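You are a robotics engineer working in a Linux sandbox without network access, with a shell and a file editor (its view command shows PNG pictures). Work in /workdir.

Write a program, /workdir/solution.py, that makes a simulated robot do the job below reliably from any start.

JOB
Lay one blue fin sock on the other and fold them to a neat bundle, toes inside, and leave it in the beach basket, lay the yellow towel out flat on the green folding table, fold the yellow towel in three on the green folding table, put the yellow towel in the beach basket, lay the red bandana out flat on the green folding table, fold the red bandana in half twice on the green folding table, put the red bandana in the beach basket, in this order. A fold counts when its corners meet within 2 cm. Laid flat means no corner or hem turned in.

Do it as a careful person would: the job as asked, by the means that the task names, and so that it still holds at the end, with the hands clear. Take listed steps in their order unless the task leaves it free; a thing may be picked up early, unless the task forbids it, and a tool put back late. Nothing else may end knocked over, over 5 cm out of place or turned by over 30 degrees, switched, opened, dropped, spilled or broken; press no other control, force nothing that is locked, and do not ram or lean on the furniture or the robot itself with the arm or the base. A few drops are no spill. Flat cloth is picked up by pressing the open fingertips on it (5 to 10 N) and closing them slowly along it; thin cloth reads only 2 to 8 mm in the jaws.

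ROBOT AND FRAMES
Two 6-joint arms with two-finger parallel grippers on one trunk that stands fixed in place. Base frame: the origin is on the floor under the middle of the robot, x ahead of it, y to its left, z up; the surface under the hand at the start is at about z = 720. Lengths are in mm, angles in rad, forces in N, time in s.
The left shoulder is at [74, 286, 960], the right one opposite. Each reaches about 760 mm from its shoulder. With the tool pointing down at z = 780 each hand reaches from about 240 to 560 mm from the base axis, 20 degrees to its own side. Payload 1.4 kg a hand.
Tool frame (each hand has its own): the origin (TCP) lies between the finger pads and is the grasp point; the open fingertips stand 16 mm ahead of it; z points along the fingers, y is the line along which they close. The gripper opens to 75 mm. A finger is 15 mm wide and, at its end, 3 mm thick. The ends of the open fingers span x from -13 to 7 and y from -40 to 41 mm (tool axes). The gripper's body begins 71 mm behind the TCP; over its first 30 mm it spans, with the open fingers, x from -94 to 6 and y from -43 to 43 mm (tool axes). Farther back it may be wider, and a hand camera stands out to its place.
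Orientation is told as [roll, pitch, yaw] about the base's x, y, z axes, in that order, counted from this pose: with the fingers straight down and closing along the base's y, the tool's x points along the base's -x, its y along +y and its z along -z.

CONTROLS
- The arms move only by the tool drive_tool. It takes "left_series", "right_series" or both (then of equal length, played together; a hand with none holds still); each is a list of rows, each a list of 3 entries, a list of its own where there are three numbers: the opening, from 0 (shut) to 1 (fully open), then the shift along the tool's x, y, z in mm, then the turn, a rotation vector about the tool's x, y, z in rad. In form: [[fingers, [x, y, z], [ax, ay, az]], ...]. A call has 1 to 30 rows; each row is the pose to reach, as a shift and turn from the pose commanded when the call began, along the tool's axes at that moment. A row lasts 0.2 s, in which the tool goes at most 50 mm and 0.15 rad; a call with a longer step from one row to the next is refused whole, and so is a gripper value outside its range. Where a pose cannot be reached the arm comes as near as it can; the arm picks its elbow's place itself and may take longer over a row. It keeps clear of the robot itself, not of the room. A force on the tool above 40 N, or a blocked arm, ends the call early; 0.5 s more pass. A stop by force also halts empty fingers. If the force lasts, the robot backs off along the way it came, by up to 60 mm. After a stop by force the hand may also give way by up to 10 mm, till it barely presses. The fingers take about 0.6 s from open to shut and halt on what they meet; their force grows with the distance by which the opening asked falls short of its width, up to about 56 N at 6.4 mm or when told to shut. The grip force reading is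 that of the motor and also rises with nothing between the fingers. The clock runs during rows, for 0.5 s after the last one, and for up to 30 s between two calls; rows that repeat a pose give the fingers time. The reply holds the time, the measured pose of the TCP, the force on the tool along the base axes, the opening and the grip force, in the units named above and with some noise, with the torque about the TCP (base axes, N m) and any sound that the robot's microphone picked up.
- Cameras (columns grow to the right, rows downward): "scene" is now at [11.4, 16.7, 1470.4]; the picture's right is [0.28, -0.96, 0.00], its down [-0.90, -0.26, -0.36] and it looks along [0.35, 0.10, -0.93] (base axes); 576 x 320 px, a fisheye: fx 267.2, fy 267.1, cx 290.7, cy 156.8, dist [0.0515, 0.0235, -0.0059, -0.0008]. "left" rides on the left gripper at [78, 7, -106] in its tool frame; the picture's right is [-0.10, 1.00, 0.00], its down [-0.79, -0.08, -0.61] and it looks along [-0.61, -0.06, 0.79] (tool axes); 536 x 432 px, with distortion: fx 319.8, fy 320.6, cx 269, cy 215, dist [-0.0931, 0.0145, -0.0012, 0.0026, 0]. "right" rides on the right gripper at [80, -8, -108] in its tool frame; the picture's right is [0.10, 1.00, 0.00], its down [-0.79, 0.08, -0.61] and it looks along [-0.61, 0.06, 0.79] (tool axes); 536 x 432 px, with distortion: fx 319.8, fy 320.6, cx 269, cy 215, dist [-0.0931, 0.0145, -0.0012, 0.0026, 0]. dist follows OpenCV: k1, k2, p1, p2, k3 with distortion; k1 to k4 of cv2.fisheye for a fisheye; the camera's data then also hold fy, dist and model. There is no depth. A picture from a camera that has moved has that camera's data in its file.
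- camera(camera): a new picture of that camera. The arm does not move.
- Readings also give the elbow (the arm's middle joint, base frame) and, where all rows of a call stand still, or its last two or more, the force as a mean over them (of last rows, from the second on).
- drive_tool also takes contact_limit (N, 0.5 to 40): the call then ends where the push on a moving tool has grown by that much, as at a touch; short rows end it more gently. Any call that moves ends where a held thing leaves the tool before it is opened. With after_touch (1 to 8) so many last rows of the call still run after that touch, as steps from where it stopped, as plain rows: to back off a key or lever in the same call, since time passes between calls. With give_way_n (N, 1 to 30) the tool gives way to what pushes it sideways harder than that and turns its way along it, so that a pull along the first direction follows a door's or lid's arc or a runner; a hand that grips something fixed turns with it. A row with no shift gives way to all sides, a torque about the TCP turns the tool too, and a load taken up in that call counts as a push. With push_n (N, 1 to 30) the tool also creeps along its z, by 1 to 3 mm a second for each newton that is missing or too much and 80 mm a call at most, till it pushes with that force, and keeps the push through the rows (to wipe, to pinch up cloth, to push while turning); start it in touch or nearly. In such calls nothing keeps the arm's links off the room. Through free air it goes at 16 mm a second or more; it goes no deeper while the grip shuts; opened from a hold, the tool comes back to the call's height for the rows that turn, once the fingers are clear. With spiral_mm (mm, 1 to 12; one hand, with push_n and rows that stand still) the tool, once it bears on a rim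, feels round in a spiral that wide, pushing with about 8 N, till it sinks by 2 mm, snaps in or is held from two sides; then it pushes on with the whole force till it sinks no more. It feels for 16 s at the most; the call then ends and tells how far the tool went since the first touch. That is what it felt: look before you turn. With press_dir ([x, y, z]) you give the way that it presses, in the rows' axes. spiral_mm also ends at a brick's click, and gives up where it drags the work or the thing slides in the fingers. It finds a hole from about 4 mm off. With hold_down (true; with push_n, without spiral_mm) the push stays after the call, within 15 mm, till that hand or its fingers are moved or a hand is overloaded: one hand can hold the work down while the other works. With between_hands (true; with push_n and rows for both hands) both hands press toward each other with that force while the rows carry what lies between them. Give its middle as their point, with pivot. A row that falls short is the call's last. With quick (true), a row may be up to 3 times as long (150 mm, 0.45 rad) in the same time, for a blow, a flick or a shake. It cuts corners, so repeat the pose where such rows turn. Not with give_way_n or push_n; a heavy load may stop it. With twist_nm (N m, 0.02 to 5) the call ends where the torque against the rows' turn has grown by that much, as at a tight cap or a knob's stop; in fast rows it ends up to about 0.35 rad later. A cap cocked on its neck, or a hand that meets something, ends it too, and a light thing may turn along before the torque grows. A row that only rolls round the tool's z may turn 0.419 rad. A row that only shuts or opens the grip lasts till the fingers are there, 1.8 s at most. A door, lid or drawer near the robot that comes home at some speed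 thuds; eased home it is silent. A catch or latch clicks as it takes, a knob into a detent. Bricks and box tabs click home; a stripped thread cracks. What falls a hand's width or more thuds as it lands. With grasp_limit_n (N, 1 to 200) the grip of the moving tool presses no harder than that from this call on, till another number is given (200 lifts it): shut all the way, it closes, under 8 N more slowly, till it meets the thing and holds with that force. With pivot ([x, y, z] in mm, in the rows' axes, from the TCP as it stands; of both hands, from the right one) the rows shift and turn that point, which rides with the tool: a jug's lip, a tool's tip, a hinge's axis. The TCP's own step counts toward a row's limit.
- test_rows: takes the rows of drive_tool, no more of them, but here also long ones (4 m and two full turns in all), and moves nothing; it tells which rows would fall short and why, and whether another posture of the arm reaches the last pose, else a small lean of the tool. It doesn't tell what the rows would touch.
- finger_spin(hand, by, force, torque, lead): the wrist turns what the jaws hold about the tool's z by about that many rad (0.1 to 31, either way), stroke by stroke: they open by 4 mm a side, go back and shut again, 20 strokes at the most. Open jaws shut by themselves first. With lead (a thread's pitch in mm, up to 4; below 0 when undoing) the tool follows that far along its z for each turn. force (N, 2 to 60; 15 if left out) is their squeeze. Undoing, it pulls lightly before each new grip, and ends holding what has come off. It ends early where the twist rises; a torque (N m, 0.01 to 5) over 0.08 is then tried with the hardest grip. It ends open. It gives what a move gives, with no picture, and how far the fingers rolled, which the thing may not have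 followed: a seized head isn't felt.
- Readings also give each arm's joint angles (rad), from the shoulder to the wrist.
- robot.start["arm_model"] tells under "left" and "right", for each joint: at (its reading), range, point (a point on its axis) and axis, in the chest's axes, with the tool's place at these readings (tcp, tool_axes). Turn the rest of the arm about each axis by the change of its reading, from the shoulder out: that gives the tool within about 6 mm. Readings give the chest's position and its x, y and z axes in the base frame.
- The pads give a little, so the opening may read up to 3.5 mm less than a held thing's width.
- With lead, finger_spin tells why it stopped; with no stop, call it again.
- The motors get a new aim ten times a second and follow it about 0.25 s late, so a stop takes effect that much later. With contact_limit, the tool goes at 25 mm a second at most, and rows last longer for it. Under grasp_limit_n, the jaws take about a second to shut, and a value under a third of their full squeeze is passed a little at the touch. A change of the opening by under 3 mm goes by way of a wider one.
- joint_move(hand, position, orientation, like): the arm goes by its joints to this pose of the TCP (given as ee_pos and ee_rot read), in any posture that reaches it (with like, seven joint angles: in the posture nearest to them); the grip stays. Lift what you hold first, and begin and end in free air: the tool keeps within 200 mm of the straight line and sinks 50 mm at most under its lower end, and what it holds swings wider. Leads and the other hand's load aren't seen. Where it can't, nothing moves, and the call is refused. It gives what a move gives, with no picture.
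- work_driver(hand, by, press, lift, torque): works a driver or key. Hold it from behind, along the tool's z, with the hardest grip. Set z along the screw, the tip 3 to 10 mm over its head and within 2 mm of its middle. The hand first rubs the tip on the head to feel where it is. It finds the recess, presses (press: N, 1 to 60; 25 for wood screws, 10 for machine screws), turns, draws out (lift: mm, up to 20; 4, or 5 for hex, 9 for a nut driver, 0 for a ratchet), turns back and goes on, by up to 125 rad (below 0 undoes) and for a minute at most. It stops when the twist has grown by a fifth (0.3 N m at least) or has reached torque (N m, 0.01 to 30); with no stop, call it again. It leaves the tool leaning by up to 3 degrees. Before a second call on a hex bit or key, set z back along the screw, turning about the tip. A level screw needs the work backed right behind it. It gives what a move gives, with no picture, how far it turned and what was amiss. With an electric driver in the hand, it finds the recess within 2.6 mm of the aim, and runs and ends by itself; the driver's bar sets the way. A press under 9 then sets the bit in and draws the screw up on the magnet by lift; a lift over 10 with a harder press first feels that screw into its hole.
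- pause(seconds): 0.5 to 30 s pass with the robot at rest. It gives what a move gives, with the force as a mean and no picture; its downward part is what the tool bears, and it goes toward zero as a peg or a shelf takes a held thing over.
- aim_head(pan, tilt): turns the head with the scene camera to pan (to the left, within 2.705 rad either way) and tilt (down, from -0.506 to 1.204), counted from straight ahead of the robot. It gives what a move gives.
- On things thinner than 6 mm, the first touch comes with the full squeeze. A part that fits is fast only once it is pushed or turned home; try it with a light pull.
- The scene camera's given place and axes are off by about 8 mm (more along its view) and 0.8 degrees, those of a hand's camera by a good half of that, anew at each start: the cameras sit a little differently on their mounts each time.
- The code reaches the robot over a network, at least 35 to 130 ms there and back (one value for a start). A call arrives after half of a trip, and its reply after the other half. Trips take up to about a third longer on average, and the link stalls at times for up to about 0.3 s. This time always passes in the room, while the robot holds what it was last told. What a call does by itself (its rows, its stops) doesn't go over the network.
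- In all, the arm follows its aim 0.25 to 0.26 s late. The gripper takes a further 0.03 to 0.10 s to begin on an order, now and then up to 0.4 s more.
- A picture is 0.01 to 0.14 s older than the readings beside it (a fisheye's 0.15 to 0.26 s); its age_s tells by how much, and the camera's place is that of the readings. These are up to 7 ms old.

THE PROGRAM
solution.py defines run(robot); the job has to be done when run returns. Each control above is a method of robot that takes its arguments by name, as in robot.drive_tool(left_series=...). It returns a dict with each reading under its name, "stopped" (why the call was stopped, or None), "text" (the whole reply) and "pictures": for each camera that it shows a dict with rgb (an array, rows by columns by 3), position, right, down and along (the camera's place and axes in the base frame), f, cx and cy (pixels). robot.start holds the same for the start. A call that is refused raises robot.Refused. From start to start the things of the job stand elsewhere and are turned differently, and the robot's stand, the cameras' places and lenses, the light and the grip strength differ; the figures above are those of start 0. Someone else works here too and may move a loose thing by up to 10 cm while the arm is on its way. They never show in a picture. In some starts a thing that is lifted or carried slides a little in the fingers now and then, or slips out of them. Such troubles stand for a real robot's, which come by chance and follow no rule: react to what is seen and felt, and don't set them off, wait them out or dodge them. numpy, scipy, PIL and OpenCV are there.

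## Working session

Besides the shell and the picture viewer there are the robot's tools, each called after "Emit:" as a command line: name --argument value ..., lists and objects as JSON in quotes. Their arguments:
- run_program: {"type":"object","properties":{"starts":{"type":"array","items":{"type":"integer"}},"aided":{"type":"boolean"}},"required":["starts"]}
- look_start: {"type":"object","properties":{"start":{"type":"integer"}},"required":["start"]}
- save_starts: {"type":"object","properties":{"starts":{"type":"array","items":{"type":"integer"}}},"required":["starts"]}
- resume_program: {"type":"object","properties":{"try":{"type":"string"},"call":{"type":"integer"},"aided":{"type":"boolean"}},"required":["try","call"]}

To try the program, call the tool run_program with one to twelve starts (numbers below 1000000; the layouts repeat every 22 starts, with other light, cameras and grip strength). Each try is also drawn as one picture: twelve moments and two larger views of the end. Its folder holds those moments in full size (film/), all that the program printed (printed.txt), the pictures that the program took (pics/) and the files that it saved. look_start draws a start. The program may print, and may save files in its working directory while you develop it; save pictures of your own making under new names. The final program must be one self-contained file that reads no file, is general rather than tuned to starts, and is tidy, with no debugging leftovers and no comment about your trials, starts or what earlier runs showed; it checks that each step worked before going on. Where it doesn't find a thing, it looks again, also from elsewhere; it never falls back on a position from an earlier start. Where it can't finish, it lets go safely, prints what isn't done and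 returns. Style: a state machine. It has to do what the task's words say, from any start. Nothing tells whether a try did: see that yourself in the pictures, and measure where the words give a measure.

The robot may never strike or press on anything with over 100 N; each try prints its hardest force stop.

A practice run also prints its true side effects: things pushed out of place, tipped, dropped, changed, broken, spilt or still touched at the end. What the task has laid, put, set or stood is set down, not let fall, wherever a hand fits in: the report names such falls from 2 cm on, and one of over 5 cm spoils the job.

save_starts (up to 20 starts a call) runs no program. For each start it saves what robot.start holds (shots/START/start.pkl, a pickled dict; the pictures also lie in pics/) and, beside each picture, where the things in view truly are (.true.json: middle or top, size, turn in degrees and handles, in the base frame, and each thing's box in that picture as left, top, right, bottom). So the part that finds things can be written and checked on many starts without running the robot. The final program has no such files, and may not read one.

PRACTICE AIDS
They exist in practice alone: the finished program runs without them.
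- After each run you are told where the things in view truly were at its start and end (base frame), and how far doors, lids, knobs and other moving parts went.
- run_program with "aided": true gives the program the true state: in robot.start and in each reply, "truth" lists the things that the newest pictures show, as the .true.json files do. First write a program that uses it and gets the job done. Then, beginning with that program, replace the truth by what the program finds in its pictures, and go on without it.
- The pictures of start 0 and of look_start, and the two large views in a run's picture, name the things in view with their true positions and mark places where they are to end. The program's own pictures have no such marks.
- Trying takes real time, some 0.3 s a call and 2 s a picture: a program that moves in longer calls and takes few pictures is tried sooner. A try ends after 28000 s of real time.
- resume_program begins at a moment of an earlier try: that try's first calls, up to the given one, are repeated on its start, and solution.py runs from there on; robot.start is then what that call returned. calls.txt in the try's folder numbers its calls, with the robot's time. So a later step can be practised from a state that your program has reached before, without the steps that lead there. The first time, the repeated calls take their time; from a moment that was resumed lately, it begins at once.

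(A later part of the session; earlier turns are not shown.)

```bash
cd /workdir && cat src/c_rig.py src/e_plan.py
```

```text
# ---------------------------------------------------------------- the robot

ROW_TIME = 0.2
HEAD_TILT = 1.1
EMPTY = 0.35


class Slid(Setback):
    """A move was stopped because some cloth left the fingers, though they still hold some."""


def true_frame(hand, joints, errors):
    """The TCP and tool axes of an arm with these errors: six joint offsets (mrad), a base shift (mm)."""
    chain, axes = arm_frames(hand, joints + errors[:6] / 1000)
    return chain[4] + errors[6:], axes


class Arm:
    """What is known of one arm: its command, its readings and its calibration."""

    def __init__(self, hand, reply):
        self.hand = hand
        self.errors = np.zeros(9)
        self.anchored = False
        self.shut = 0.0
        self.read(reply)
        self.resync()

    def read(self, reply):
        q = np.array(reply[self.hand + "_joint angles"], float)[[0, 1, 3, 4, 5, 6]]
        q[4] = math.pi / 2 - q[4]
        self.joints = q * np.where([1, 0, 0, 0, 1, 1], -SIDE[self.hand], 1.0)
        self.width = float(reply[self.hand + "_width"])
        self.force = np.array(reply[self.hand + "_force"], float)

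    def frame(self):
        """The true TCP and tool axes, as far as they are known."""
        return true_frame(self.hand, self.joints, self.errors)

    def tip(self):
        tcp, axes = self.frame()
        return tcp + axes @ TCP_TO_TIP

    def holds(self):
        return self.pose[GAP] < 1 and self.width > self.shut + EMPTY

    def resync(self, gap=None):
        """Takes the measured pose for the commanded one."""
        chain, axes = arm_frames(self.hand, self.joints)
        self.sent = chain[4], axes
        self.pose = np.array([*self.tip(), *tool_angles(self.frame()[1]), self.width if gap is None else gap])
        self.pose[YAW] = self.joints[0] + wrap(self.pose[YAW] - self.joints[0])

    def joints_for(self, pose):
        return solve_arm(self.hand, pose - np.r_[self.errors[6:], np.zeros(4)])[0] - self.errors[:6] / 1000

    def command_for(self, pose):
        """The TCP and tool axes to command so that the hand truly takes this pose."""
        chain, axes = arm_frames(self.hand, self.joints_for(pose))
        return chain[4], axes

    def leaned_into_reach(self, pose):
        """The pose, tilted as little as is needed to keep the arm off its limits."""
        for change in sorted(np.arange(-0.6, 1.2, 0.02), key=abs):
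            trial = leaned(self.hand, pose, change)
            q = self.joints_for(trial)
            if q[2] > ELBOW_CRANK + 0.3 and abs(q[3]) < 1.5 and plate_gap(self.hand, q) > 8:
                return trial
        raise Setback(f"the {self.hand} arm cannot reach {np.round(pose[:3])}")

    def row_for(self, pose):
        (origin, start), (tcp, axes) = self.sent, self.command_for(pose)
        return [float(np.clip(pose[GAP], self.shut, JAW) / JAW), (start.T @ (tcp - origin)).tolist(),
                Rotation.from_matrix(start.T @ axes).as_rotvec().tolist()]


def hand_view(view, hand, joints, errors, mount):
    """A hand camera's view, put where an arm with these errors really holds it."""
    (read, read_axes), (true, true_axes) = arm_frames(hand, joints), true_frame(hand, joints, errors)
    view = view.remounted(mount)
    turn = true_axes @ read_axes.T
    view.origin, view.axes = true + turn @ (view.origin - read[4]), turn @ view.axes
    return view


class Rig:
    """Moves the arms by poses of the base frame and takes calibrated pictures."""

    def __init__(self, robot):
        self.robot = robot
        self.arms = {hand: Arm(hand, robot.start) for hand in HANDS}
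        self.mounts = {name: np.zeros(6) for name in ("scene",) + HANDS}
        self.table_colours = {name: np.array([90.0, 132.0, 112.0]) for name in self.mounts}
        self.pan = None

    def pose(self, hand):
        return self.arms[hand].pose.copy()

    def read(self, reply):
        for arm in self.arms.values():
            arm.read(reply)
        return reply

    def wait(self, seconds):
        self.read(self.robot.pause(seconds=seconds))

    def move(self, paths, speed=210.0, turn_rate=0.6, quick=False):
        """Takes the hands through their lists of poses together, starting and stopping gently."""
        if any(path is None or any(pose is None for pose in path) for path in paths.values()):
            raise Setback("a part of the way is out of reach")
        paths = {hand: np.atleast_2d(np.array(path, float)) for hand, path in paths.items()}
        legs = max(len(path) for path in paths.values())
        paths = {hand: np.vstack([self.pose(hand), path] + [path[-1]] * (legs - len(path)))
                 for hand, path in paths.items()}
        steps = np.array([np.diff(path, axis=0) for path in paths.values()])
        spans = np.maximum.reduce([np.linalg.norm(steps[..., :3], axis=-1) / speed,
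                                   np.linalg.norm(steps[..., YAW:GAP], axis=-1) / turn_rate,
                                   abs(steps[..., GAP]) / min(speed, 110.0)]).max(0)
        clock = np.r_[0, np.cumsum(np.maximum(spans, 1e-3))]
        count = math.ceil(clock[-1] / ROW_TIME)
        limit = 3.0 if quick else 1.0
        while True:
            pace = np.r_[0.5, np.ones(count - 1), 0.5] if count > 1 else np.ones(1)
            times = clock[-1] * np.cumsum(pace) / pace.sum()
            poses = {hand: [self.arms[hand].leaned_into_reach(np.array([np.interp(t, clock, c) for c in path.T]))
                            for t in times] for hand, path in paths.items()}
            excess = max(max(self.step_sizes(hand, poses[hand])) for hand in poses) / limit
            if excess < 1:
                break
            if count > 150:
                raise Setback("the way is not smooth enough to follow")
            count = math.ceil(count * min(excess, 1.5))
        for part in np.array_split(np.arange(len(times)), math.ceil(len(times) / 30)):
            try:
                self.play({hand: [poses[hand][i] for i in part] for hand in poses}, quick)
            except Slid:
                lags = sum(dist(np.array(poses[hand])[part, :3], self.pose(hand)[:3]) for hand in poses)
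                rest = {hand: poses[hand][part[lags.argmin()]:] for hand in poses}
                return self.move(rest, speed, turn_rate, quick)

    def sweep(self, paths):
        """Takes the hands swiftly through their poses, one to a row wherever a row goes so far."""
        steps = np.max([self.step_sizes(hand, path) for hand, path in paths.items()], axis=0)
        marks = np.concatenate([i + np.linspace(0, 1, math.ceil(step / 2.95) + 1)[1:] for i, step in enumerate(steps)])
        note("sweep", steps, level=2)  # dbg
        self.play({hand: list(np.transpose([np.interp(marks, range(len(path) + 1), column)
                                            for column in np.vstack([self.pose(hand), path]).T]))
                   for hand, path in paths.items()}, quick=True)

    def step_sizes(self, hand, poses):
        """The steps to and between these poses, as shares of what one row may take."""
        arm = self.arms[hand]
        frames = [arm.sent] + [arm.command_for(pose) for pose in poses]
        return [max(dist(a[0], b[0]) / 49.0, np.linalg.norm(cv2.Rodrigues(a[1].T @ b[1])[0]) / 0.14)
                for a, b in zip(frames, frames[1:])]

    def play(self, poses, quick=False):
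        rows = {hand + "_series": [self.arms[hand].row_for(pose) for pose in poses[hand]] for hand in poses}
        try:
            reply = self.read(self.robot.drive_tool(**rows, **({"quick": True} if quick else {})))
        except self.robot.Refused as refusal:
            raise Setback(f"a move was refused: {refusal}") from None
        trouble = reply["stopped"] or ("out of reach" if "out of reach" in reply["text"] else None)
        for hand, path in poses.items():
            arm = self.arms[hand]
            arm.pose, arm.sent = path[-1], arm.command_for(path[-1])
            if trouble:
                arm.resync(path[-1][GAP])
                arm.anchored = False
            note("   ", hand[0], np.round(path[-1], 2), "off", np.round(arm.tip() - path[-1][:3]), "F", arm.force, "w", arm.width, level=2)  # dbg
        if trouble and "left the tool" in trouble and all(self.arms[hand].holds() for hand in poses):
            raise Slid("the cloth slid in the fingers")
        if trouble:
            raise Setback(f"a move fell short: {trouble}")

    def anchor(self, hand):
        """Commands the present pose outright, since rows only ever count from the last command."""
        arm = self.arms[hand]
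        if not arm.anchored:
            tcp, axes = arm.sent
            angles = Rotation.from_matrix(axes @ FINGERS_DOWN).as_euler("xyz")
            try:
                self.read(self.robot.joint_move(hand=hand, position=tcp.tolist(), orientation=angles.tolist()))
                arm.anchored = True
            except self.robot.Refused:
                arm.resync(arm.pose[GAP])
            note("anchor", hand, arm.anchored, arm.tip() - arm.pose[:3])  # dbg

    def snapshot(self, camera):
        """A picture with the camera's place as the robot tells it."""
        view = View(self.robot.camera(camera=camera)["pictures"][camera])
        self.table_colours[camera] = view.balance(self.table_colours[camera])
        return view

    def look_from_head(self, pan=0.0):
        if pan != self.pan:
            self.read(self.robot.aim_head(pan=pan, tilt=HEAD_TILT))
            self.pan = pan
        self.wait(0.5)
        view = self.snapshot("scene").remounted(self.mounts["scene"])
        layer = np.zeros(view.hidden.shape, np.uint8)
        for hand, arm in self.arms.items():
            balls = arm_balls(hand, arm.joints + arm.errors[:6] / 1000) + np.r_[arm.errors[6:], 0]
            balls[:2, 3] += arm.width / 2
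            for ball, (u, v) in zip(balls, view.pixels(balls[:, :3])):
                radius = 1.15 * view.focal[0] * min(ball[3], 46) / dist(ball[:3], view.origin)
                cv2.circle(layer, (int(u), int(v)), int(radius), 1, -1)
        front = np.linspace([PLATE_FRONT + 4, -412, 895], [PLATE_FRONT + 4, 412, 895], 12)
        plate = view.pixels(np.vstack([front, front[::-1] - [200, 0, 0]]))
        cv2.fillPoly(layer, [plate[plate[:, 0] > -1e3].astype(np.int32)], 1)
        view.hidden = layer > 0
        return view

    def look_from_hand(self, hand):
        arm = self.arms[hand]
        view = hand_view(self.snapshot(hand), hand, arm.joints, arm.errors, self.mounts[hand])
        view.hidden = gripper_mask(view, *arm.frame(), arm.width)
        return view


def gripper_mask(view, tcp, axes, width):
    """The pixels of a hand camera's picture that show its own gripper."""
    layer = np.zeros(view.hidden.shape, np.uint8)
    finger = np.array([[9, -2, 18], [9, 6, 18], [-14, -2, 16], [-14, 12, 8], [-75, -2, -70],
                       [-75, 42, -70], [-12, 42, -70], [-12, -2, -70]], float)
    solids = [(finger + [0, width / 2, 0]) * [1, side, 1] for side in (-1, 1)]
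    solids.append(np.array(list(itertools.product((-96, 6), (-56, 56), (-62, -75))), float))
    for solid in solids:
        corners = view.pixels(tcp + solid @ axes.T)
        cv2.fillConvexPoly(layer, cv2.convexHull(corners[corners[:, 0] > -1e3].astype(np.int32)), 1)
    plain = np.any([coloured(view.image, name) for name in ("green", "blue", "yellow", "red")], axis=0)
    plain = grown(shrunk(plain | (view.image.min(-1) > 0.95), 2), 2)
    return grown((grown(layer, 14) & ~plain) | shrunk(layer, 35), 2)
# ---------------------------------------------------------------- planning grips

PINCH_TILT = 0.62
ARMS_APART = 14.0
HOVER = 60.0


class Spot:
    """A place to pinch: one finger comes down so deep inside the cloth's outline, the other a gap further out."""

    def __init__(self, point, inward, depth, slack=0.55, pointed=False, gap=None):
        self.point, self.inward, self.depth = np.array(point, float), unit(inward), depth
        self.slack, self.pointed = slack, pointed
        self.gap = gap or depth + 12.0

    def sighted(self, patches):
        """Where this spot lies on outlines seen anew; None if it is not there."""
        seen = [corner.point for patch in patches for corner in patch.corners()
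                if self.pointed and corner.inward @ self.inward > 0.7 and dist(corner.point, self.point) < 30]
        seen = seen or [point for patch in patches for point in patch.outline[patch.real] if dist(point, self.point) < 35]
        return min(seen, key=lambda point: dist(point, self.point), default=None)

    def closing(self, pose):
        """The way from the outer to the inner finger of a hand in this pose."""
        across = perp(direction(pose[YAW]))
        return across * np.sign(across @ self.inward)

    def pose(self, like, deeper=0.0, dip=0.0):
        """The pinch's pose for a hand that is turned like this one, rolled by dip onto its outer finger."""
        gap, closing = min(JAW, self.gap + deeper), self.closing(like)
        pose = altered(like, self.point + (self.depth + deeper) * self.inward - gap / 2 * closing, gap=gap)
        pose[ROLL] += dip * (closing @ perp(direction(pose[YAW])))
        return pose

    def options(self, hand, tilts=(0.0,)):
        """The poses with which this hand can pinch here, each with its awkwardness, handiest first."""
        if dist(self.point, ARM_BASE[hand]) > 670:
            return []
        bearing, found = outward(hand, self.point), []
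        for step in range(24):
            off = abs(wrap(step * math.pi / 12, math.pi))
            twist = wrap(heading(perp(self.inward)) + step * math.pi / 12 - bearing)
            if off > self.slack or abs(twist) > MAX_TWIST:
                continue
            upright = self.pose([0, 0, TABLE_Z, bearing + twist, 0, 0, 0])
            for tilt in tilts:
                pose = stance(hand, upright[:2], 0, upright[YAW], tilt, upright[GAP], PINCH_TILT)
                if pose is not None and within_reach(hand, altered(pose, height=HOVER), 6.0):
                    found.append((1.0 * off**2 + 0.1 * abs(twist) + 0.5 * abs(pose[TILT]), pose))
        return sorted(found, key=lambda option: option[0])


class HemCorner(Spot):
    """The place where two straight sides of a flat cloth meet, whatever the shape of its very tip."""

    def __init__(self, point, sides, depth, gap=None):
        super().__init__(point, sides[0] + sides[1], depth, slack=0.3, gap=gap)
        self.sides = sides

    def sighted(self, patches):
        ring = np.vstack([np.zeros((0, 2))] + [patch.outline[patch.real] for patch in patches]) - self.point
        point = self.point
        for along, inward in (self.sides, self.sides[::-1]):
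            beside = ring[(abs(ring @ along - 60) < 35) & (abs(ring @ inward) < 30)]
            if len(beside) < 6:
                return None
            point = point + np.median(beside @ inward) * inward
        return point


class Grip:
    """How a hand is to pinch a spot, and by how much it is to turn before it lets go again."""

    def __init__(self, hand, spot, pose, cost, turn=0.0):
        self.hand, self.spot, self.pose, self.cost, self.turn = hand, spot, pose, cost, turn
        self.balls = np.array([pose_balls(hand, altered(pose, height=height)) for height in (0, HOVER)])


def one_hand_grip(spot, hands=HANDS):
    """The handiest way to pinch a spot; None if it is out of reach."""
    grips = [Grip(hand, spot, pose, cost + dist(pose[:2], ARM_BASE[hand]) / 1000)
             for hand in hands for cost, pose in spot.options(hand)]
    return min(grips, key=lambda grip: grip.cost, default=None)


def two_hand_grips(first, second, finish):
    """The ways to pinch two spots at once, handiest first, each as {hand: Grip}.

    finish(left spot, right spot) tells where each hand is to let go and by how much it turns till then.
    """
    ranked = []
    for spots in ((first, second), (second, first)):
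        sides = []
        for hand, spot, (end, turn) in zip(HANDS, spots, finish(*spots)):
            sides.append([Grip(hand, spot, pose, cost + 0.1 * abs(turn) + max(0.0, dist(end, ARM_BASE[hand]) - 520) / 200
                               + max(0.0, abs(pose[YAW] + turn - outward(hand, end)) - MAX_TWIST), turn)
                          for cost, pose in spot.options(hand, (0.0, 0.4, -0.3))])
        if sides:
            ranked += itertools.product(*sides)
    for left, right in sorted(ranked, key=lambda pair: pair[0].cost + pair[1].cost):
        if balls_gap(left.balls, right.balls).min() > ARMS_APART:
            yield {"left": left, "right": right}


def carrying_options(hand, wishes):
    """The poses in which a hand can meet its wish (xy, height, yaw, lean), with their awkwardness."""
    xy, height, yaw, lean = wishes[hand]
    inward, onward = unit(wishes[OTHER[hand]][0] - xy), direction(outward(hand, xy))
    leans = (lean, lean + 0.35 * inward, lean + 0.45 * onward, lean + 0.9 * onward, lean + 0.5 * (inward + onward))
    poses = [poise(hand, xy, height, yaw + twist, trial) for twist in (0.0, -0.4, 0.4, -0.9, 0.9) for trial in leans]
    return [pose for pose in poses if pose is not None]


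def passable(before, after):
    """Whether the arms keep clear of each other from one pair of poses to the next."""
    return all(arms_gap({hand: before[hand] + share * (after[hand] - before[hand]) for hand in HANDS}) > ARMS_APART - 5
               for share in (1.0, 0.5, 0.25, 0.75))


def clear_path(steps, start):
    """The paths {hand: poses} on which both hands follow a list of wishes {hand: (xy, height, yaw, lean)}."""
    pairs = [start] + [{hand: poise(hand, *wishes[hand]) for hand in HANDS} for wishes in steps]
    if any(pose is None for pair in pairs for pose in pair.values()):
        raise Setback("a part of the way is out of reach")
    if not all(map(passable, pairs, pairs[1:])):
        pairs = dodging_path(steps, start)
    return {hand: [pair[hand] for pair in pairs[1:]] for hand in HANDS}


def dodging_path(steps, start, beam=6):
    """Pairs of poses that meet the wishes' places, the hands turning and leaning out of each other's way."""
    def strain(pose, yaw, lean):
        return (pose[YAW] - yaw)**2 + dist(lean_of(pose), lean)**2

    trails = [(0.0, [start])]
    for wishes in steps:
        options = [carrying_options(hand, wishes) for hand in HANDS]
        left, right = (np.array([pose_balls(hand, pose) for pose in poses]) for hand, poses in zip(HANDS, options))
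        gaps = balls_gap(left[:, None], right[None])
        costs = np.array([cost + np.add.outer(*([strain(pose, *wishes[hand][2:])
                                                 + strain(pose, trail[-1][hand][YAW], lean_of(trail[-1][hand]))
                                                 for pose in poses] for hand, poses in zip(HANDS, options)))
                          for cost, trail in trails]) + np.clip(40 - gaps, 0, None) / 40
        longer = {}
        for t, i, j in zip(*np.unravel_index(np.argsort(costs, axis=None), costs.shape)):
            pair = {"left": options[0][i], "right": options[1][j]}
            if len(longer) < beam and gaps[i, j] > ARMS_APART and (i, j) not in longer and passable(trails[t][1][-1], pair):
                longer[i, j] = costs[t, i, j], trails[t][1] + [pair]
        if not longer:
            raise Setback("the two hands cannot go this way together")
        trails = list(longer.values())
    return trails[0][1]


def swing_path(hand, start, goal, clearance, lead):
    """Poses from start to goal: up, round the arm's base and down; lead tells how far the swing runs ahead of the reach."""
    high, over = (altered(pose, rise=max(0.0, TABLE_Z + clearance - pose[Z])) for pose in (start, goal))
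    first, last = (np.array([dist(pose[:2], ARM_BASE[hand]), outward(hand, pose), pose[Z],
                             wrap(pose[YAW] - outward(hand, pose)), *pose[TILT:]]) for pose in (high, over))
    midway = (first + last) / 2 + lead * (last - first) * [-0.5, 0.5, 0, 0, -0.5, -0.5, 0]
    marks = np.vstack([np.linspace(first, midway, 7), np.linspace(midway, last, 7)[1:]])
    poses = [np.array([*(ARM_BASE[hand] + radius * direction(bearing)), z, bearing + twist, *rest])
             for radius, bearing, z, twist, *rest in marks]
    eased = [poise(hand, pose[:2], pose[Z] - TABLE_Z, pose[YAW], lean_of(pose), 6.0) for pose in poses]
    return [start] + [pose if ease is None else altered(ease, gap=pose[GAP]) for pose, ease in zip(poses, eased)] + [goal]


def plan_travel(starts, goals, clearance):
    """The moves, each as {hand: poses}, that take the hands to their goals together or in turn."""
    moving = [hand for hand in HANDS if abs(goals[hand] - starts[hand]).max() > 1e-3]
    best = (math.inf, [])
    for height in (clearance, 80.0):
        options = [[swing_path(hand, starts[hand], goals[hand], height, lead) for lead in (0, 1, -1)]
                   if hand in moving else [[starts[hand]]] for hand in HANDS]
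        options = [[(path, np.array([pose_balls(hand, pose) for pose in path])) for path in paths]
                   for hand, paths in zip(HANDS, options)]
        for order in ([HANDS], [["left"], ["right"]], [["right"], ["left"]]):
            for (left_path, left), (right_path, right) in itertools.product(*options):
                if len(order) == 1:
                    gaps = balls_gap(left, right)
                else:
                    left_first = order[0] == ["left"]
                    gaps = np.r_[balls_gap(left, right[left_first - 1]), balls_gap(left[-left_first], right)]
                risk = (np.clip(ARMS_APART + 15 - gaps, 0, None)**2).sum() + 300 * (height < clearance)
                if risk < best[0]:
                    paths = {"left": left_path[1:], "right": right_path[1:]}
                    best = risk, [{hand: paths[hand] for hand in group if hand in moving} for group in order]
        if best[0] < 300:
            break
    return [paths for paths in best[1] if paths]
```

```bash
cd /workdir && cat src/f_bench.py src/k_fold.py
```

```text
# ---------------------------------------------------------------- the table and what the hands do on it

TRAVEL_HEIGHT = 150.0
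PINCH_FORCE = 6.0


def run_through(flags, index):
    """The first and last index of the longest run of true flags that comes near index."""
    labels, count = ndimage.label(flags)
    runs = [np.nonzero(labels == i + 1)[0] for i in range(count)]
    runs = [run for run in runs if run[0] - 30 < index < run[-1] + 30 and len(run) > 100]
    if not runs:
        raise Setback("the green table is not in view")
    return max(runs, key=len)[[0, -1]]


def find_table(chart, basket):
    """The table's top, as far as it is seen, up to the basket's outer side."""
    green = chart.mask("green")
    cloths = grown(chart.mask("blue") | chart.mask("yellow") | chart.mask("red"), 3)
    share = green.astype(float) / np.maximum((chart.seen & ~cloths | green)[abs(chart.grid[:, 0, 1]) < 400].sum(0), 60)
    xs, ys = chart.grid[0, :, 0], chart.grid[:, 0, 1]
    near, far = run_through(share[abs(ys) < 400].sum(0) > 0.3, np.searchsorted(xs, 400))
    side = np.sign(basket.centre[1])
    covered = (green | (basket.inside(chart.grid) > -25))[:, near:far].mean(1) > 0.15
    right, left = run_through(covered & (side * ys < (side * basket.corners()[:, 1]).max()), np.searchsorted(ys, 0))
    low, high = np.array([xs[near], ys[right]]), np.array([xs[far], ys[left]])
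    return Rect((low + high) / 2, 0.0, high - low)


def find_basket(chart):
    """The basket's teal rim round its weave, on a chart drawn at the rim's height."""
    r, g, b = cv2.GaussianBlur(chart.image, (0, 0), 1).transpose(2, 0, 1)
    teal = (b - r) / (r + g + b + 0.3) * chart.seen
    rim = cv2.GaussianBlur(np.clip(cv2.morphologyEx(teal, cv2.MORPH_TOPHAT, disc(12 / chart.step)), 0, 0.15),
                           (0, 0), 4 / chart.step) * shrunk(chart.seen, 3)
    weave = shrunk(grown(chart.mask("tan"), 1), 1)
    parts = pieces(grown(shrunk(weave, 20 / chart.step), 20 / chart.step), 45000 / chart.step**2)
    guesses = [Rect.around(chart.grid[part]) for part in parts]
    fits = [fitted_rim(chart, rim, guess) for guess in guesses if guess.size.max() < 600]
    strength, basket = max(fits, key=lambda fit: fit[0], default=(0.0, None))
    note("rim", [round(f[0], 3) for f in fits])  # dbg
    if strength < 0.08:
        raise Setback("the basket is not in view")
    return basket


def fitted_rim(chart, rim, guess):
    """Moves each side of a guessed rectangle onto the strongest line beside it."""
    best = (-1.0, None)
    shifts = np.arange(-20, 36, 2.0)
    for angle in guess.angle + np.radians(np.arange(-4, 4.1, 0.5)):
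        axes = Rect(guess.centre, angle, guess.size).axes
        total, sides = 0.0, np.zeros((2, 2))
        for i, j in itertools.product(range(2), range(2)):
            offsets = (2 * j - 1) * (guess.size[i] / 2 + shifts)
            along = np.linspace(-0.4, 0.4, 60)[:, None] * guess.size[1 - i] * axes[1 - i]
            strength = chart.at(rim, guess.centre + offsets[:, None, None] * axes[i] + along).mean(1)
            total, sides[i, j] = total + strength.max(), offsets[strength.argmax()]
        if total > best[0]:
            best = total, Rect(guess.centre + sides.mean(1) @ axes, angle, sides[:, 1] - sides[:, 0])
    return best


class Bench:
    """The table, the basket, and the basic handgrips."""

    RIM_HEIGHT = 40.0

    def __init__(self, rig):
        self.rig = rig
        self.table = None
        self.basket = None

    @property
    def near(self):
        """The x from which on things lie on the table and in view."""
        return max(self.table.corners()[0][0], 200.0)

    @property
    def middle(self):
        """The y of the middle of the working space: between the arms, as far as table and basket allow."""
        right, left = self.table.corners()[[0, 2], 1]
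        if self.basket.centre[1] < 0:
            right = self.basket.corners()[:, 1].max()
        else:
            left = self.basket.corners()[:, 1].min()
        return float(np.clip(0.0, right + 275, left - 275))

    # -- getting about

    def travel(self, goals, clearance=TRAVEL_HEIGHT):
        """Takes empty hands to these poses, over everything that lies on the table and clear of each other."""
        starts = {hand: self.rig.pose(hand) for hand in HANDS}
        for paths in plan_travel(starts, {**starts, **goals}, clearance):
            self.rig.move(paths, speed=420.0, turn_rate=1.3, quick=True)

    def roomy(self, hand, pose):
        """Whether the arm keeps to the room over the table, or to the robot's own width."""
        reach = 560.0 if self.table is None else max(560.0, (SIDE[hand] * self.table.corners()[:, 1]).max() + 25)
        balls = pose_balls(hand, pose)
        return (SIDE[hand] * balls[:, 1] + np.minimum(balls[:, 3], 54)).max() < reach

    def parking(self, hand, bearing):
        """The arm drawn in, and swung outward by up to this angle."""
        poses = [stance(hand, ARM_BASE[hand] + 270 * direction(angle * SIDE[hand]), 215, gap=50)
                 for angle in np.arange(bearing, min(bearing, 0.3) - 0.05, -0.1)]
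        return next((pose for pose in poses if self.roomy(hand, pose)), poses[-1])

    def park(self, hands=HANDS, wide=False):
        """Swings the arms out of the head camera's view of the table's middle."""
        self.travel({hand: self.parking(hand, 1.2 if wide else 0.55) for hand in hands})
        for hand in hands:
            self.rig.anchor(hand)

    # -- looking

    def overview(self, pan=0.0, height=3.0):
        low, _, high, _ = self.table.corners(margin=30)
        return Chart(self.rig.look_from_head(pan), low, high, 2.0, height)

    def survey(self):
        """Finds the table and the basket."""
        self.park(wide=True)
        views = [self.rig.look_from_head(pan) for pan in (0.6, -0.6, 0.0)][::-1]
        level, at_rim = ([Chart(view, (120, -1150), (1050, 1150), 3.0, height) for view in views]
                         for height in (0.0, self.RIM_HEIGHT))
        for charts in (level, at_rim):
            for other in charts[1:]:
                charts[0].complete_with(other)
        self.basket = find_basket(at_rim[0])
        self.table = find_table(level[0], self.basket)
        note("table", self.table.centre, self.table.size, "basket", self.basket.centre, self.basket.size, self.basket.angle)  # dbg
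        show("survey", at_rim[0], [self.basket.corners(), self.table.corners()])  # dbg

    def on_table(self, chart):
        """The cells of a chart that show the table's top rather than the basket or the floor."""
        rim = self.basket.corners(margin=6)
        lean = 1 + self.RIM_HEIGHT / 700
        shadow = cv2.convexHull(np.vstack([rim, rim * lean]).astype(np.float32))[:, 0]
        return (self.table.inside(chart.grid) > -8) & ~chart.polygon(shadow) & chart.seen

    def close_look(self, hand, xy, radius=150.0, height=3.0):
        return Chart(self.rig.look_from_hand(hand), xy - radius, xy + radius, 1.0, height)

    def viewpoint(self, hand, target, height=200.0, twist=0.0):
        """A pose from which the hand's camera sees the target clear of the fingers."""
        yaw = outward(hand, target) + twist
        for tilt in np.arange(-0.25, 1.0, 0.05):
            camera = tool_axes([0, 0, 0, 0.0, tilt, 0.0, 0]) @ [75.0, 0.0, -123.0]
            back = (height + camera[2]) * math.tan(tilt + 0.36) + camera[0]
            pose = stance(hand, target - back * direction(yaw), height, yaw, tilt, JAW, max_tilt=tilt, min_tilt=tilt)
            if pose is not None:
                return pose
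        return None

    def calibrate(self):
        """Matches the hands to the head camera, by the socks' outlines and light touches on the table."""
        rig = self.rig
        self.park(wide=True)
        rig.mounts["scene"] = np.zeros(6)
        scene = rig.look_from_head()
        chart = Chart(scene, *self.table.corners()[[0, 2]], 2.0, Calibration.LEVEL - TABLE_Z)
        socks = chart.patches("blue", 8000, self.on_table(chart))
        if not socks:
            raise Setback("the socks are not in view")
        calibration = Calibration(scene, socks)
        middle = np.mean([sock.centre for sock in socks], axis=0)
        bare = chart.grid[chart.depth(grown(chart.mask("green"), 2) & self.on_table(chart)) > 60][::7]
        for hand in HANDS:
            arm = rig.arms[hand]
            shots = [(middle, 260, 0.0), (middle, 230, -0.8), (middle, 230, 0.8), (middle - [70, 0], 130, 0.0),
                     (middle + [90, 0], 150, 0.4 * SIDE[hand]), (middle, 190, -0.3 * SIDE[hand]), (middle, 330, 0.0)]
            poses = [self.viewpoint(hand, *shot) for shot in shots]
            for pose in [pose for pose in poses if pose is not None][:5]:
                self.travel({hand: pose}, clearance=130)
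                rig.wait(0.5)
                calibration.add_picture(arm, rig.snapshot(hand), "blue")
            for wish, tilt in (((280, 130 * SIDE[hand]), 0.0), ((570, 130 * SIDE[hand]), 0.45)):
                spots = (stance(hand, xy, 25, tilt=tilt, max_tilt=PINCH_TILT, gap=10)
                         for xy in bare[np.argsort(dist(bare, wish))][:300])
                pose = next((pose for pose in spots if pose is not None), None)
                if pose is not None:
                    self.travel({hand: pose})
                    if self.touch(hand, pose):
                        calibration.add_touch(arm)
            self.park([hand])
        if calibration.solve() > 3.0:
            raise Setback("the cameras do not agree on where the socks lie")
        calibration.apply(rig)

    def touch(self, hand, pose):
        """Lowers the fingertips until the table holds them up."""
        for height in (-5, -12, -19, -26):
            self.rig.move({hand: altered(pose, height=height)}, speed=60)
            level = self.rig.arms[hand].tip()[2]
            if level - (TABLE_Z + height) > 9:
                return True
        return False

    # -- gripping

    def settle(self, goals, speed=120.0, tolerance=1.5):
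        """Moves to these poses and takes out the sideways error that the joints' friction leaves."""
        self.rig.move({hand: [altered(goal, rise=25), goal] for hand, goal in goals.items()}, speed)
        errors = {hand: goal[:2] - self.rig.arms[hand].tip()[:2] for hand, goal in goals.items()}
        return {hand: altered(goal, goal[:2] + np.clip(errors[hand], -8, 8) * (dist(errors[hand], 0) > tolerance))
                for hand, goal in goals.items()}

    def press(self, poses, thickness, force):
        """Sets the fingertips on the cloth under these poses and presses on it."""
        poses = self.settle({hand: altered(pose, height=thickness + 10) for hand, pose in poses.items()})
        poses = {hand: altered(pose, height=thickness / 2) for hand, pose in poses.items()}
        self.rig.move({hand: [pose, pressing(hand, pose, force)] for hand, pose in poses.items()}, speed=55)

    def pinch(self, poses, thickness, shifts):
        """Presses the open fingertips on the cloth under these poses and closes them slowly along it."""
        rig = self.rig
        self.press(poses, thickness, V.get("force", PINCH_FORCE))
        note("pinch", {h: (rig.arms[h].tip().round(), rig.arms[h].force, round(rig.pose(h)[Z] - TABLE_Z)) for h in poses}, level=2)  # dbg
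        try:
            rig.play({hand: [altered(rig.pose(hand), rig.pose(hand)[:2] + (1 - share) * shifts[hand], gap=share * pose[GAP])
                             for share in (0.72, 0.45, 0.2, 0.0)] for hand, pose in poses.items()})
        except Setback:
            rig.play({hand: [altered(rig.pose(hand), gap=0.0)] for hand in poses})
        note("  width", {h: rig.arms[h].width for h in poses}, level=2)  # dbg

    def release(self, hands, gap=30.0, away=None):
        """Opens the hands and lifts them off, after drawing them back by away."""
        paths = {}
        for hand in hands:
            opened = altered(self.rig.pose(hand), gap=min(JAW, self.rig.arms[hand].width + gap))
            back = altered(opened, opened[:2] + (0 if away is None else away[hand]), rise=3)
            paths[hand] = [opened, back, altered(back, rise=40)]
        self.rig.move({hand: path[0] for hand, path in paths.items()}, speed=70)
        self.rig.move({hand: path[1:] for hand, path in paths.items()}, speed=120)

    def smooth_out(self, ways, gap=24.0):
        """Lets go with the inner fingers keeping still, and strokes the pinched cloth outward these ways."""
        paths = {}
        for hand, way in ways.items():
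            arm = self.rig.arms[hand]
            places = [np.maximum(arm.pose[:2] + (gap / 2 + out) * way, [PLATE_FRONT + 62, -math.inf]) for out in (0, V["sweep"])]
            poses = [arm.leaned_into_reach(altered(arm.pose, place, gap=gap)) for place in places]
            paths[hand] = [altered(pose, rise=gap / 2 * abs(math.sin(pose[ROLL]))) for pose in poses]
        self.rig.move({hand: path[0] for hand, path in paths.items()}, speed=60)
        self.rig.move({hand: path[1] for hand, path in paths.items()}, speed=70)
        self.rig.move({hand: [altered(path[1], rise=25), altered(path[1], rise=45, gap=JAW)] for hand, path in paths.items()}, speed=130)
# ---------------------------------------------------------------- folding towel and bandana

# The way of a hand through a fold: share of the stroke, of the arc's height, of the hand's turn and of its extra tilt.
FLIP = ((0.04, 0.17, 0.0, 0.3), (0.14, 0.57, 0.05, 0.8), (0.3, 1.0, 0.3, 1.0), (0.45, 1.0, 0.55, 1.0),
        (0.6, 1.0, 0.8, 1.0), (0.8, 0.62, 1.0, 0.7), (0.93, 0.2, 1.0, 0.3), (1.0, 0.0, 1.0, 0.0))
FLIP_TILT = 0.5


def hem_corners(box, depth, patch=None):
    """The corners of a cloth that fills this box, counter-clockwise, fitted to its outline if that is given."""
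    points = box.corners()
    corners = [HemCorner(points[i], unit([points[i - 1] - points[i], points[i - 3] - points[i]]), depth) for i in range(4)]
    for corner in corners:
        point = corner.sighted([patch]) if patch else None
        corner.point = (corner.point if point is None else point) + 4 * corner.inward
    return corners


class Fold:
    """Two corners that are to be turned over, by a share of the way to the two opposite ones."""

    def __init__(self, corners, way, share, level):
        first = min(range(4), key=lambda i: (corners[i].point + corners[i - 1].point) @ way)
        self.level, self.targets = level, {}
        for held, other in ((corners[first], corners[first - 3]), (corners[first - 1], corners[first - 2])):
            stroke = other.point - held.point
            along, back = sorted(other.sides, key=lambda side: abs(side @ stroke))
            self.targets[held] = held.point + share * stroke, along, -back

    def path(self, grips, starts, bites):
        """The path on which the hands, holding so far inside their corners, turn them over onto the targets."""
        steps = [{} for _ in FLIP]
        for hand, grip in grips.items():
            start, (point, along, way) = starts[hand], self.targets[grip.spot]
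            across, back = sorted(grip.spot.sides, key=lambda side: side @ way)
            end = point + (bites[hand] @ across - V["stretch"]) * along - (bites[hand] @ back - V["over"]) * way
            turn = wrap(heading(way) + heading(back) - heading(grip.spot.inward) - heading(grip.spot.closing(start)))
            arc = min(V["H"], 0.45 * dist(end, start[:2]))
            for wishes, (gone, up, swung, nod) in zip(steps, FLIP):
                yaw = start[YAW] + swung * turn
                wishes[hand] = (start[:2] + gone * (end - start[:2]) + V["slack"] * math.sin(math.pi * swung) * along,
                                max(self.level + V["low"] + up * arc, (1 - 2 * gone) * (start[Z] - TABLE_Z)), yaw,
                                (start[TILT] + V["bump"] * nod) * direction(yaw))
        return clear_path(steps, starts), steps

    def plan(self):
        """The least strained grips, each hand leaning toward the other, and their strain; no grips if none will do."""
        pairs, best = [], (math.inf, None)
        for spots in itertools.permutations(self.targets):
            pairs += itertools.product(*([Grip(hand, spot, pose, cost - 0.5 * abs(pose[TILT]) + abs(pose[TILT] - FLIP_TILT))
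                                          for cost, pose in spot.options(hand, (FLIP_TILT,))
                                          if direction(pose[YAW]) @ self.targets[spot][1] > 0]
                                         for hand, spot in zip(HANDS, spots)))
        for pair in sorted(pairs, key=lambda pair: pair[0].cost + pair[1].cost)[:4]:
            grips = dict(zip(HANDS, pair))
            try:
                path, steps = self.path(grips, {hand: grip.pose for hand, grip in grips.items()},
                                        {hand: grip.spot.depth * grip.spot.inward for hand, grip in grips.items()})
            except Setback:
                continue
            strain = max(max(abs(pose[YAW] - wishes[hand][2]), 0.6 * dist(lean_of(pose), wishes[hand][3]))
                         for hand in HANDS for pose, wishes in zip(path[hand], steps))
            if strain < best[0] and balls_gap(pair[0].balls, pair[1].balls).min() > ARMS_APART:
                best = strain, grips
        return best


class Folder(SheetHandler):
    """Folds the towel or the bandana and puts it away."""

    def flip(self, fold, grips):
        rig = self.rig
        bites = self.take(grips, V["steady"], fold.level > self.fabric.thickness)
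        rig.move(fold.path(grips, {hand: rig.pose(hand) for hand in HANDS}, bites)[0], 130, 0.8)
        note("arrived", [(rig.arms[h].width, (rig.arms[h].tip() - rig.pose(h)[:3]).round(), rig.pose(h)[3:6]) for h in HANDS])  # dbg
        self.check_held(HANDS)
        shots(rig)  # dbg
        self.bench.smooth_out({hand: unit(fold.targets[grip.spot][2] - fold.targets[grip.spot][1]) for hand, grip in grips.items()})
        shots(rig)  # dbg
```

```bash
cd /workdir && cat src/g_cloth.py src/h_socks.py src/j_socks.py src/d_calib.py
```

```text
# ---------------------------------------------------------------- towel and bandana: seeing

class Fabric:
    """A kind of cloth: its colour, thickness and rough size, and how deep a pinch must go at a corner."""

    def __init__(self, name, colour, thickness, sides, bite):
        self.name, self.colour, self.thickness, self.sides, self.bite = name, colour, thickness, sides, bite


TOWEL = Fabric("towel", "yellow", 5.0, (277.0, 490.0), 38.0)
SOCKS = Fabric("sock", "blue", 5.0, (85.0, 390.0), 40.0)
BANDANA = Fabric("bandana", "red", 2.0, (405.0, 405.0), 33.0)


class Hold:
    """A place on a cloth's outline to pick it up by, and how much it is worth: most at a corner of its own."""

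    def __init__(self, index, spot, worth):
        self.index, self.spot, self.point, self.worth = index, spot, spot.point, worth


class Sheet:
    """A cloth as it lies: which parts of its outline are its own hems and corners rather than folds."""

    def __init__(self, patch, fabric):
        self.patch, self.fabric = patch, fabric
        image = patch.chart.image
        self.pale = image.min(-1) / (image.max(-1) + 0.05)
        hems = self.beside_border() if fabric is BANDANA else self.square_to_stripes()
        self.hems = ndimage.uniform_filter1d(hems, 7, mode="wrap")
        self.tree = cKDTree(patch.outline)
        self.corners = [(corner, self.freedom(corner)) for corner in patch.corners()]

    def inside(self, layer, depths):
        """A layer's values at these depths inside each point of the outline."""
        patch = self.patch
        normals = unit(ndimage.gaussian_filter1d(patch.normals, 3, axis=0, mode="wrap"))
        cells = patch.chart.cells(patch.outline[:, None] - normals[:, None] * np.asarray(depths)[:, None])
        return ndimage.map_coordinates(layer, [cells[..., 1], cells[..., 0]], order=1)

    def beside_border(self):
        pale = self.inside(self.pale, np.arange(5.0, 33.0))
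        ridge = (pale[:, 7:-7] - np.maximum(pale[:, :-14], pale[:, 14:])).max(1)
        return np.clip((ndimage.uniform_filter1d(ridge, 7, mode="wrap") - 0.05) / 0.1, 0, 1)

    def square_to_stripes(self):
        patch, step = self.patch, self.patch.chart.step
        rows, cols = np.gradient(cv2.GaussianBlur(self.pale, (0, 0), 2 / step), step)
        slope = (cols + 1j * rows) * shrunk(patch.mask, 9 / step)
        grain = slope**4 / (abs(slope)**2 + 1e-9)
        real, imag, power = (self.inside(cv2.GaussianBlur(np.float32(layer), (0, 0), 22 / step), [25.0])[:, 0]
                             for layer in (grain.real, grain.imag, abs(grain)))
        normals = unit(ndimage.gaussian_filter1d(patch.normals, 4, axis=0, mode="wrap")) @ [1, 1j]
        agreement = ((real + 1j * imag) / normals**4).real / (power + 1e-5)
        return np.clip((agreement - 0.35) / 0.4, 0, 1)

    def freedom(self, corner):
        """How sure it is that this is one of the cloth's own corners, lying free."""
        index = self.tree.query(corner.point)[1]
        legs = [self.hems[(index + way * np.arange(10, 26)) % len(self.hems)].mean() for way in (1, -1)]
        return float(corner.squareness()**0.4 * (0.1 + 0.9 * min(legs))**0.7 * (0.2 + 0.8 * max(legs)))

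    def holds(self):
        patch, bite = self.patch, self.fabric.bite
        found = [Hold(self.tree.query(corner.point)[1], Spot(corner.point, corner.inward, bite, pointed=True), 0.2 + freedom)
                 for corner, freedom in self.corners]
        bend = (np.roll(patch.normals, 8, 0) * np.roll(patch.normals, -8, 0)).sum(1)
        for i in range(0, len(patch.outline), 8):
            if patch.real[i] and bend[i] > 0.75 and all(dist(c.point, patch.outline[i]) > 30 for c, _ in self.corners):
                inward = -patch.normals.take(range(i - 5, i + 6), 0, mode="wrap").mean(0)
                found.append(Hold(i, Spot(patch.outline[i], inward, bite - 3), 0.1 + 0.35 * self.hems[i]))
        return found

    def hem_between(self, first, second):
        """How sure it is that one and the same hem runs between two places of the outline."""
        ring, count = self.patch.outline, len(self.hems)
        if (second - first) % count > count / 2:
            first, second = second, first
        run = np.arange(first, first + (second - first) % count + 1) % count
        detour = len(run) * Patch.SPACING / dist(ring[first], ring[second])
        return self.hems[run[8:-8]].mean()**2 * np.clip((1.16 - detour) / 0.1, 0, 1)

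    def openness(self):
        return self.patch.area / math.prod(self.fabric.sides)

    def promise(self, a, b):
        """How open the cloth is likely to hang from these two holds."""
        span, short, long = dist(a.point, b.point), *self.fabric.sides
        if span < 170:
            return 0.0
        reach = np.clip((span / short - 0.35) / 0.55, 0, 1) * min(span / long, 1.0)**0.7
        diagonal = span > 1.07 * long
        return a.worth * b.worth * reach * (0.5 if diagonal else 0.7 + 2.5 * self.hem_between(a.index, b.index))

    def flat(self):
        """Whether the cloth lies as a full rectangle with all four corners free."""
        box = Rect.around(self.patch.outline)
        free = [corner for corner, freedom in self.corners if freedom > 0.6]
        return (len(free) == 4 and self.patch.area > 0.93 * box.size.prod()
                and self.patch.area > 0.85 * math.prod(self.fabric.sides))
# ---------------------------------------------------------------- socks

class Sock:
    """A flat sock, or a stacked pair: two straight limbs that meet at the heel."""

    def __init__(self, patch):
        self.patch = patch
        cells = patch.chart.grid[patch.mask]
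        axis = np.linalg.eigh(np.cov(cells.T))[1][:, 1]
        run = (cells - patch.centre) @ axis
        limbs = []
        for share in (run / run.max(), run / run.min()):
            way = axis * np.sign(share @ run)
            limb = cells[share > 0.1]
            for _ in range(3):
                back = (limb @ way).max() - limb @ way
                inner, outer = limb[(back > 90) & (back < 135)].mean(0), limb[(back > 15) & (back < 60)].mean(0)
                way = unit(outer - inner)
            back = (limb @ way).max() - limb @ way
            limbs.append(((back < 22).sum(), outer + way * ((limb - outer) @ way).max(), way))
        (_, self.toe, self.foot), (_, self.cuff, self.leg) = sorted(limbs, key=lambda limb: limb[0])
        self.ankle = cells[abs(run) < 12].mean(0)
        self.length = dist(self.toe, self.ankle) + dist(self.cuff, self.ankle)
        self.heel_side = math.copysign(1.0, perp(self.leg) @ self.foot)

    def point(self, run):
        """The point of the middle line so far from the toe."""
        marks = [0.0, dist(self.toe, self.ankle), self.length]
        return np.array([np.interp(run, marks, c) for c in np.transpose([self.toe, self.ankle, self.cuff])])

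    def cuff_spot(self):
        return Spot(self.cuff, -self.leg, 40.0, slack=0.6)

    def toe_spot(self):
        return Spot(self.toe, -self.foot, 44.0, slack=0.6)
class SockHandler(Handler):
    """Pairs and folds the socks."""

    def __init__(self, bench):
        super().__init__(bench, SOCKS)

    def look(self):
        socks = [Sock(patch) for patch in self.find()]
        show("socks", socks[0].patch.chart, [], [[s.toe for s in socks], [p for s in socks for p in (s.cuff, s.ankle)]], "blue")  # dbg
        note("SOCKS", [(round(s.patch.area), round(s.length), s.heel_side) for s in socks])  # dbg
        return socks

    def plan_laying(self, sock, end, way, heel_side):
        """The handiest grip on the cuff, with a path that lays the sock toe first, going this way, the grip at end."""
        spot, plans = sock.cuff_spot(), []
        hang = unit(spot.point - sock.patch.centre)
        length = (spot.point - sock.patch.farthest(-hang)) @ hang
        turn = wrap(heading(way) - heading(hang) + math.pi * (heel_side != sock.heel_side))
        for hand in HANDS:
            for cost, pose in spot.options(hand):
                path = [poise(hand, pose[:2] - back * length * hang, up * length, pose[YAW])
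                        for back, up in ((0.03, 0.2), (0.35, 0.7), (0.6, 1.1))]
                path += [poise(hand, end - (length + 35 - along) * way, height + 5, pose[YAW] + turn)
                         for along, height in trailing(length, length + 35)]
                if all(step is not None for step in path):
                    strain = max(abs(step[YAW] - pose[YAW] - turn) + abs(step[TILT]) for step in path[3:])
                    plans.append((Grip(hand, spot, pose, cost + strain), path))
        return min(plans, key=lambda plan: plan[0].cost, default=None)

    def lay(self, plans):
        if not any(plans):
            raise Setback("the socks lie out of reach")
        grip, path = min(filter(None, plans), key=lambda plan: plan[0].cost)
        note("lay", grip.hand, grip.cost, grip.pose[[0, 1, 3, 4]], path[3][:6], path[-1][:6])  # dbg
        self.take({grip.hand: grip})
        self.rig.move({grip.hand: path[:4]}, speed=170)
        self.rig.wait(1.0)
        self.check_held([grip.hand])
        self.rig.snapshot("scene")  # dbg
        self.rig.move({grip.hand: path[4:]}, speed=130)
        self.bench.release([grip.hand], gap=40)

    def stack(self, socks):
        """Lays one sock on the other, cuff on cuff."""
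        plans = []
        for upper, lower in itertools.permutations(socks, 2):
            end = lower.cuff_spot().point
            plans.append(self.plan_laying(upper, end, unit(end - lower.patch.centre), lower.heel_side))
        self.lay(plans)

    def turn_over(self, spot, target, level):
        """Folds the end at this spot over, so that its tip comes to lie at the target, on cloth this high."""
        way = unit(target - spot.point)
        turn = 2 * wrap(heading(way) - heading(spot.inward))
        onward = turned(spot.inward, turn)
        grip = one_hand_grip(spot)
        if grip is None:
            raise Setback("the socks lie out of reach")
        hand, pose = grip.hand, grip.pose
        stroke = target - spot.depth * onward - pose[:2]
        self.take({hand: grip})
        self.rig.move({hand: [poise(hand, pose[:2] + share * stroke, 8 + share * level + rise * dist(stroke, 0),
                                    pose[YAW] + share * turn, (1 - share) * lean_of(pose))
                              for share, rise in FOLD_ARC]}, speed=110)
        self.check_held([hand])
        self.rig.snapshot(hand)  # dbg
        self.bench.release([hand], away={hand: 35 * onward})
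        self.rig.snapshot(hand)  # dbg
# ---------------------------------------------------------------- calibration

class Calibration:
    """Finds the joint offsets and camera mounts that make all pictures and touches agree."""

    ARM_SPREAD = np.array([12.0, 20.0, 30.0, 60.0, 30.0, 45.0, 12.0, 6.0, 8.0])
    HAND_SPREAD = np.array([3.5, 3.5, 6.0, 7.0, 7.0, 7.0])
    SCENE_SPREAD = np.array([7.0, 7.0, 12.0, 11.0, 11.0, 11.0])
    LEVEL = TABLE_Z + 4.0

    def __init__(self, scene, patches):
        self.scene = scene
        points = np.vstack([patch.outline[patch.real] for patch in patches])
        self.normals = np.vstack([patch.normals[patch.real] for patch in patches])
        self.marks = scene.pixels(self.lifted(points))
        self.low, self.high = points.min(0) - 70, points.max(0) + 70
        self.sightings, self.fingertips, self.touches = [], [], []
        self.spread = np.r_[self.SCENE_SPREAD, np.tile(np.r_[self.ARM_SPREAD, self.HAND_SPREAD], 2), 2.0]
        self.values = np.zeros(len(self.spread))

    def lifted(self, points):
        return np.column_stack([points, np.full(len(points), self.LEVEL)])

    @staticmethod
    def share(values, hand):
        """One arm's errors and its camera's mount."""
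        part = values[6 + 15 * HANDS.index(hand):][:15]
        return part[:9], part[9:]

    def add_picture(self, arm, view, colour):
        chain, axes = arm_frames(arm.hand, arm.joints)
        view.hidden = gripper_mask(view, chain[4], axes, arm.width)
        patches = Chart(view, self.low, self.high, 1.0, self.LEVEL - TABLE_Z).patches(colour, 1500)
        if sum(patch.real.sum() for patch in patches) > 80:
            points = np.vstack([patch.outline[patch.real] for patch in patches])[::3]
            normals = np.vstack([patch.normals[patch.real] for patch in patches])[::3]
            self.sightings.append((arm.hand, arm.joints, view, view.pixels(self.lifted(points)), normals))
        dark = grown(shrunk(coloured(cv2.blur(view.image, (3, 3)), "dark"), 1), 2)
        for side in (-1, 1):
            tip = chain[4] + axes @ [6.5, side * (arm.width / 2 + 1.8), 16.0]
            u, v = np.round(view.pixels(tip)).astype(int)
            parts = [part for part in pieces(dark[v - 32:v + 48, u - 32:u + 32], 120) if part[-1].any()]
            if parts:
                rows, cols = np.nonzero(parts[0])
                pixel = np.array([cols[rows <= rows.min() + 3].mean() + u - 32, rows.min() + v - 32])
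                self.fingertips.append((arm.hand, view, tip, pixel))

    def add_touch(self, arm):
        self.touches.append((arm.hand, arm.joints))

    def seen_by_hands(self, values):
        return [hand_view(view, hand, joints, *self.share(values, hand)).on_plane(pixels, self.LEVEL)
                for hand, joints, view, pixels, _ in self.sightings]

    def misfits(self, values, pairs):
        """Outline, fingertip, touch and prior misfits, each in units of its spread."""
        marks = self.scene.remounted(values[:6]).on_plane(self.marks, self.LEVEL)
        marks = marks + values[-1] * self.normals
        outline = [((points - marks[index]) * self.normals[index]).sum(1) * weight
                   for points, (index, weight) in zip(self.seen_by_hands(values), pairs)]
        tips = np.ravel([view.remounted(self.share(values, hand)[1]).pixels(tip) - pixel
                         for hand, view, tip, pixel in self.fingertips]) / 2.5
        heights, drifts = [], []
        for hand, joints in self.touches:
            tcp, axes = true_frame(hand, joints, self.share(values, hand)[0])
            heights.append(((tcp + axes @ [7.0, 0, 16.0])[2] - TABLE_Z) / 0.8)
        for hand in HANDS:
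            joints = np.array([0.0, 0.7, 1.6, 0.84, 0.0, 0.0])
            errors = self.share(values, hand)[0]
            drifts.append((true_frame(hand, joints, errors)[0] - arm_frames(hand, joints)[0][4]) / 3.5)
        return np.concatenate([*outline, tips / (1 + tips**2 / 4)**0.25, heights, *drifts, values / self.spread])

    def solve(self):
        """Fits the values and returns how far the outlines typically still lie apart, in mm."""
        apart = []
        for tolerance in (40, 40, 30, 20, 12, 8, 5, 4, 3, 3):
            marks = self.scene.remounted(self.values[:6]).on_plane(self.marks, self.LEVEL)
            marks = marks + self.values[-1] * self.normals
            tree = cKDTree(np.hstack([marks, 1.5 * tolerance * self.normals]))
            pairs, apart = [], []
            for points, sighting in zip(self.seen_by_hands(self.values), self.sightings):
                gaps, index = tree.query(np.hstack([points, 1.5 * tolerance * sighting[4]]))
                pairs.append((index, 2.0 / math.sqrt(len(points)) / (1 + (gaps / (1.5 * tolerance))**2)))
                apart.append(np.median(abs(((points - marks[index]) * self.normals[index]).sum(1))))
            misfit = self.misfits(self.values, pairs)
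            slopes = np.array([self.misfits(self.values + 0.05 * step, pairs) - misfit
                               for step in np.eye(len(self.values))]).T / 0.05
            self.values = self.values - np.linalg.lstsq(slopes, misfit, rcond=None)[0]
        note("calib", np.round(apart, 1), len(self.fingertips), np.round(self.values))  # dbg
        return float(np.median(apart)) if apart else math.inf

    def apply(self, rig):
        rig.mounts["scene"] = self.values[:6]
        for hand, arm in rig.arms.items():
            arm.errors, rig.mounts[hand] = self.share(self.values, hand)
            sent = arm.sent
            arm.resync(arm.pose[GAP])
            arm.sent = sent
```

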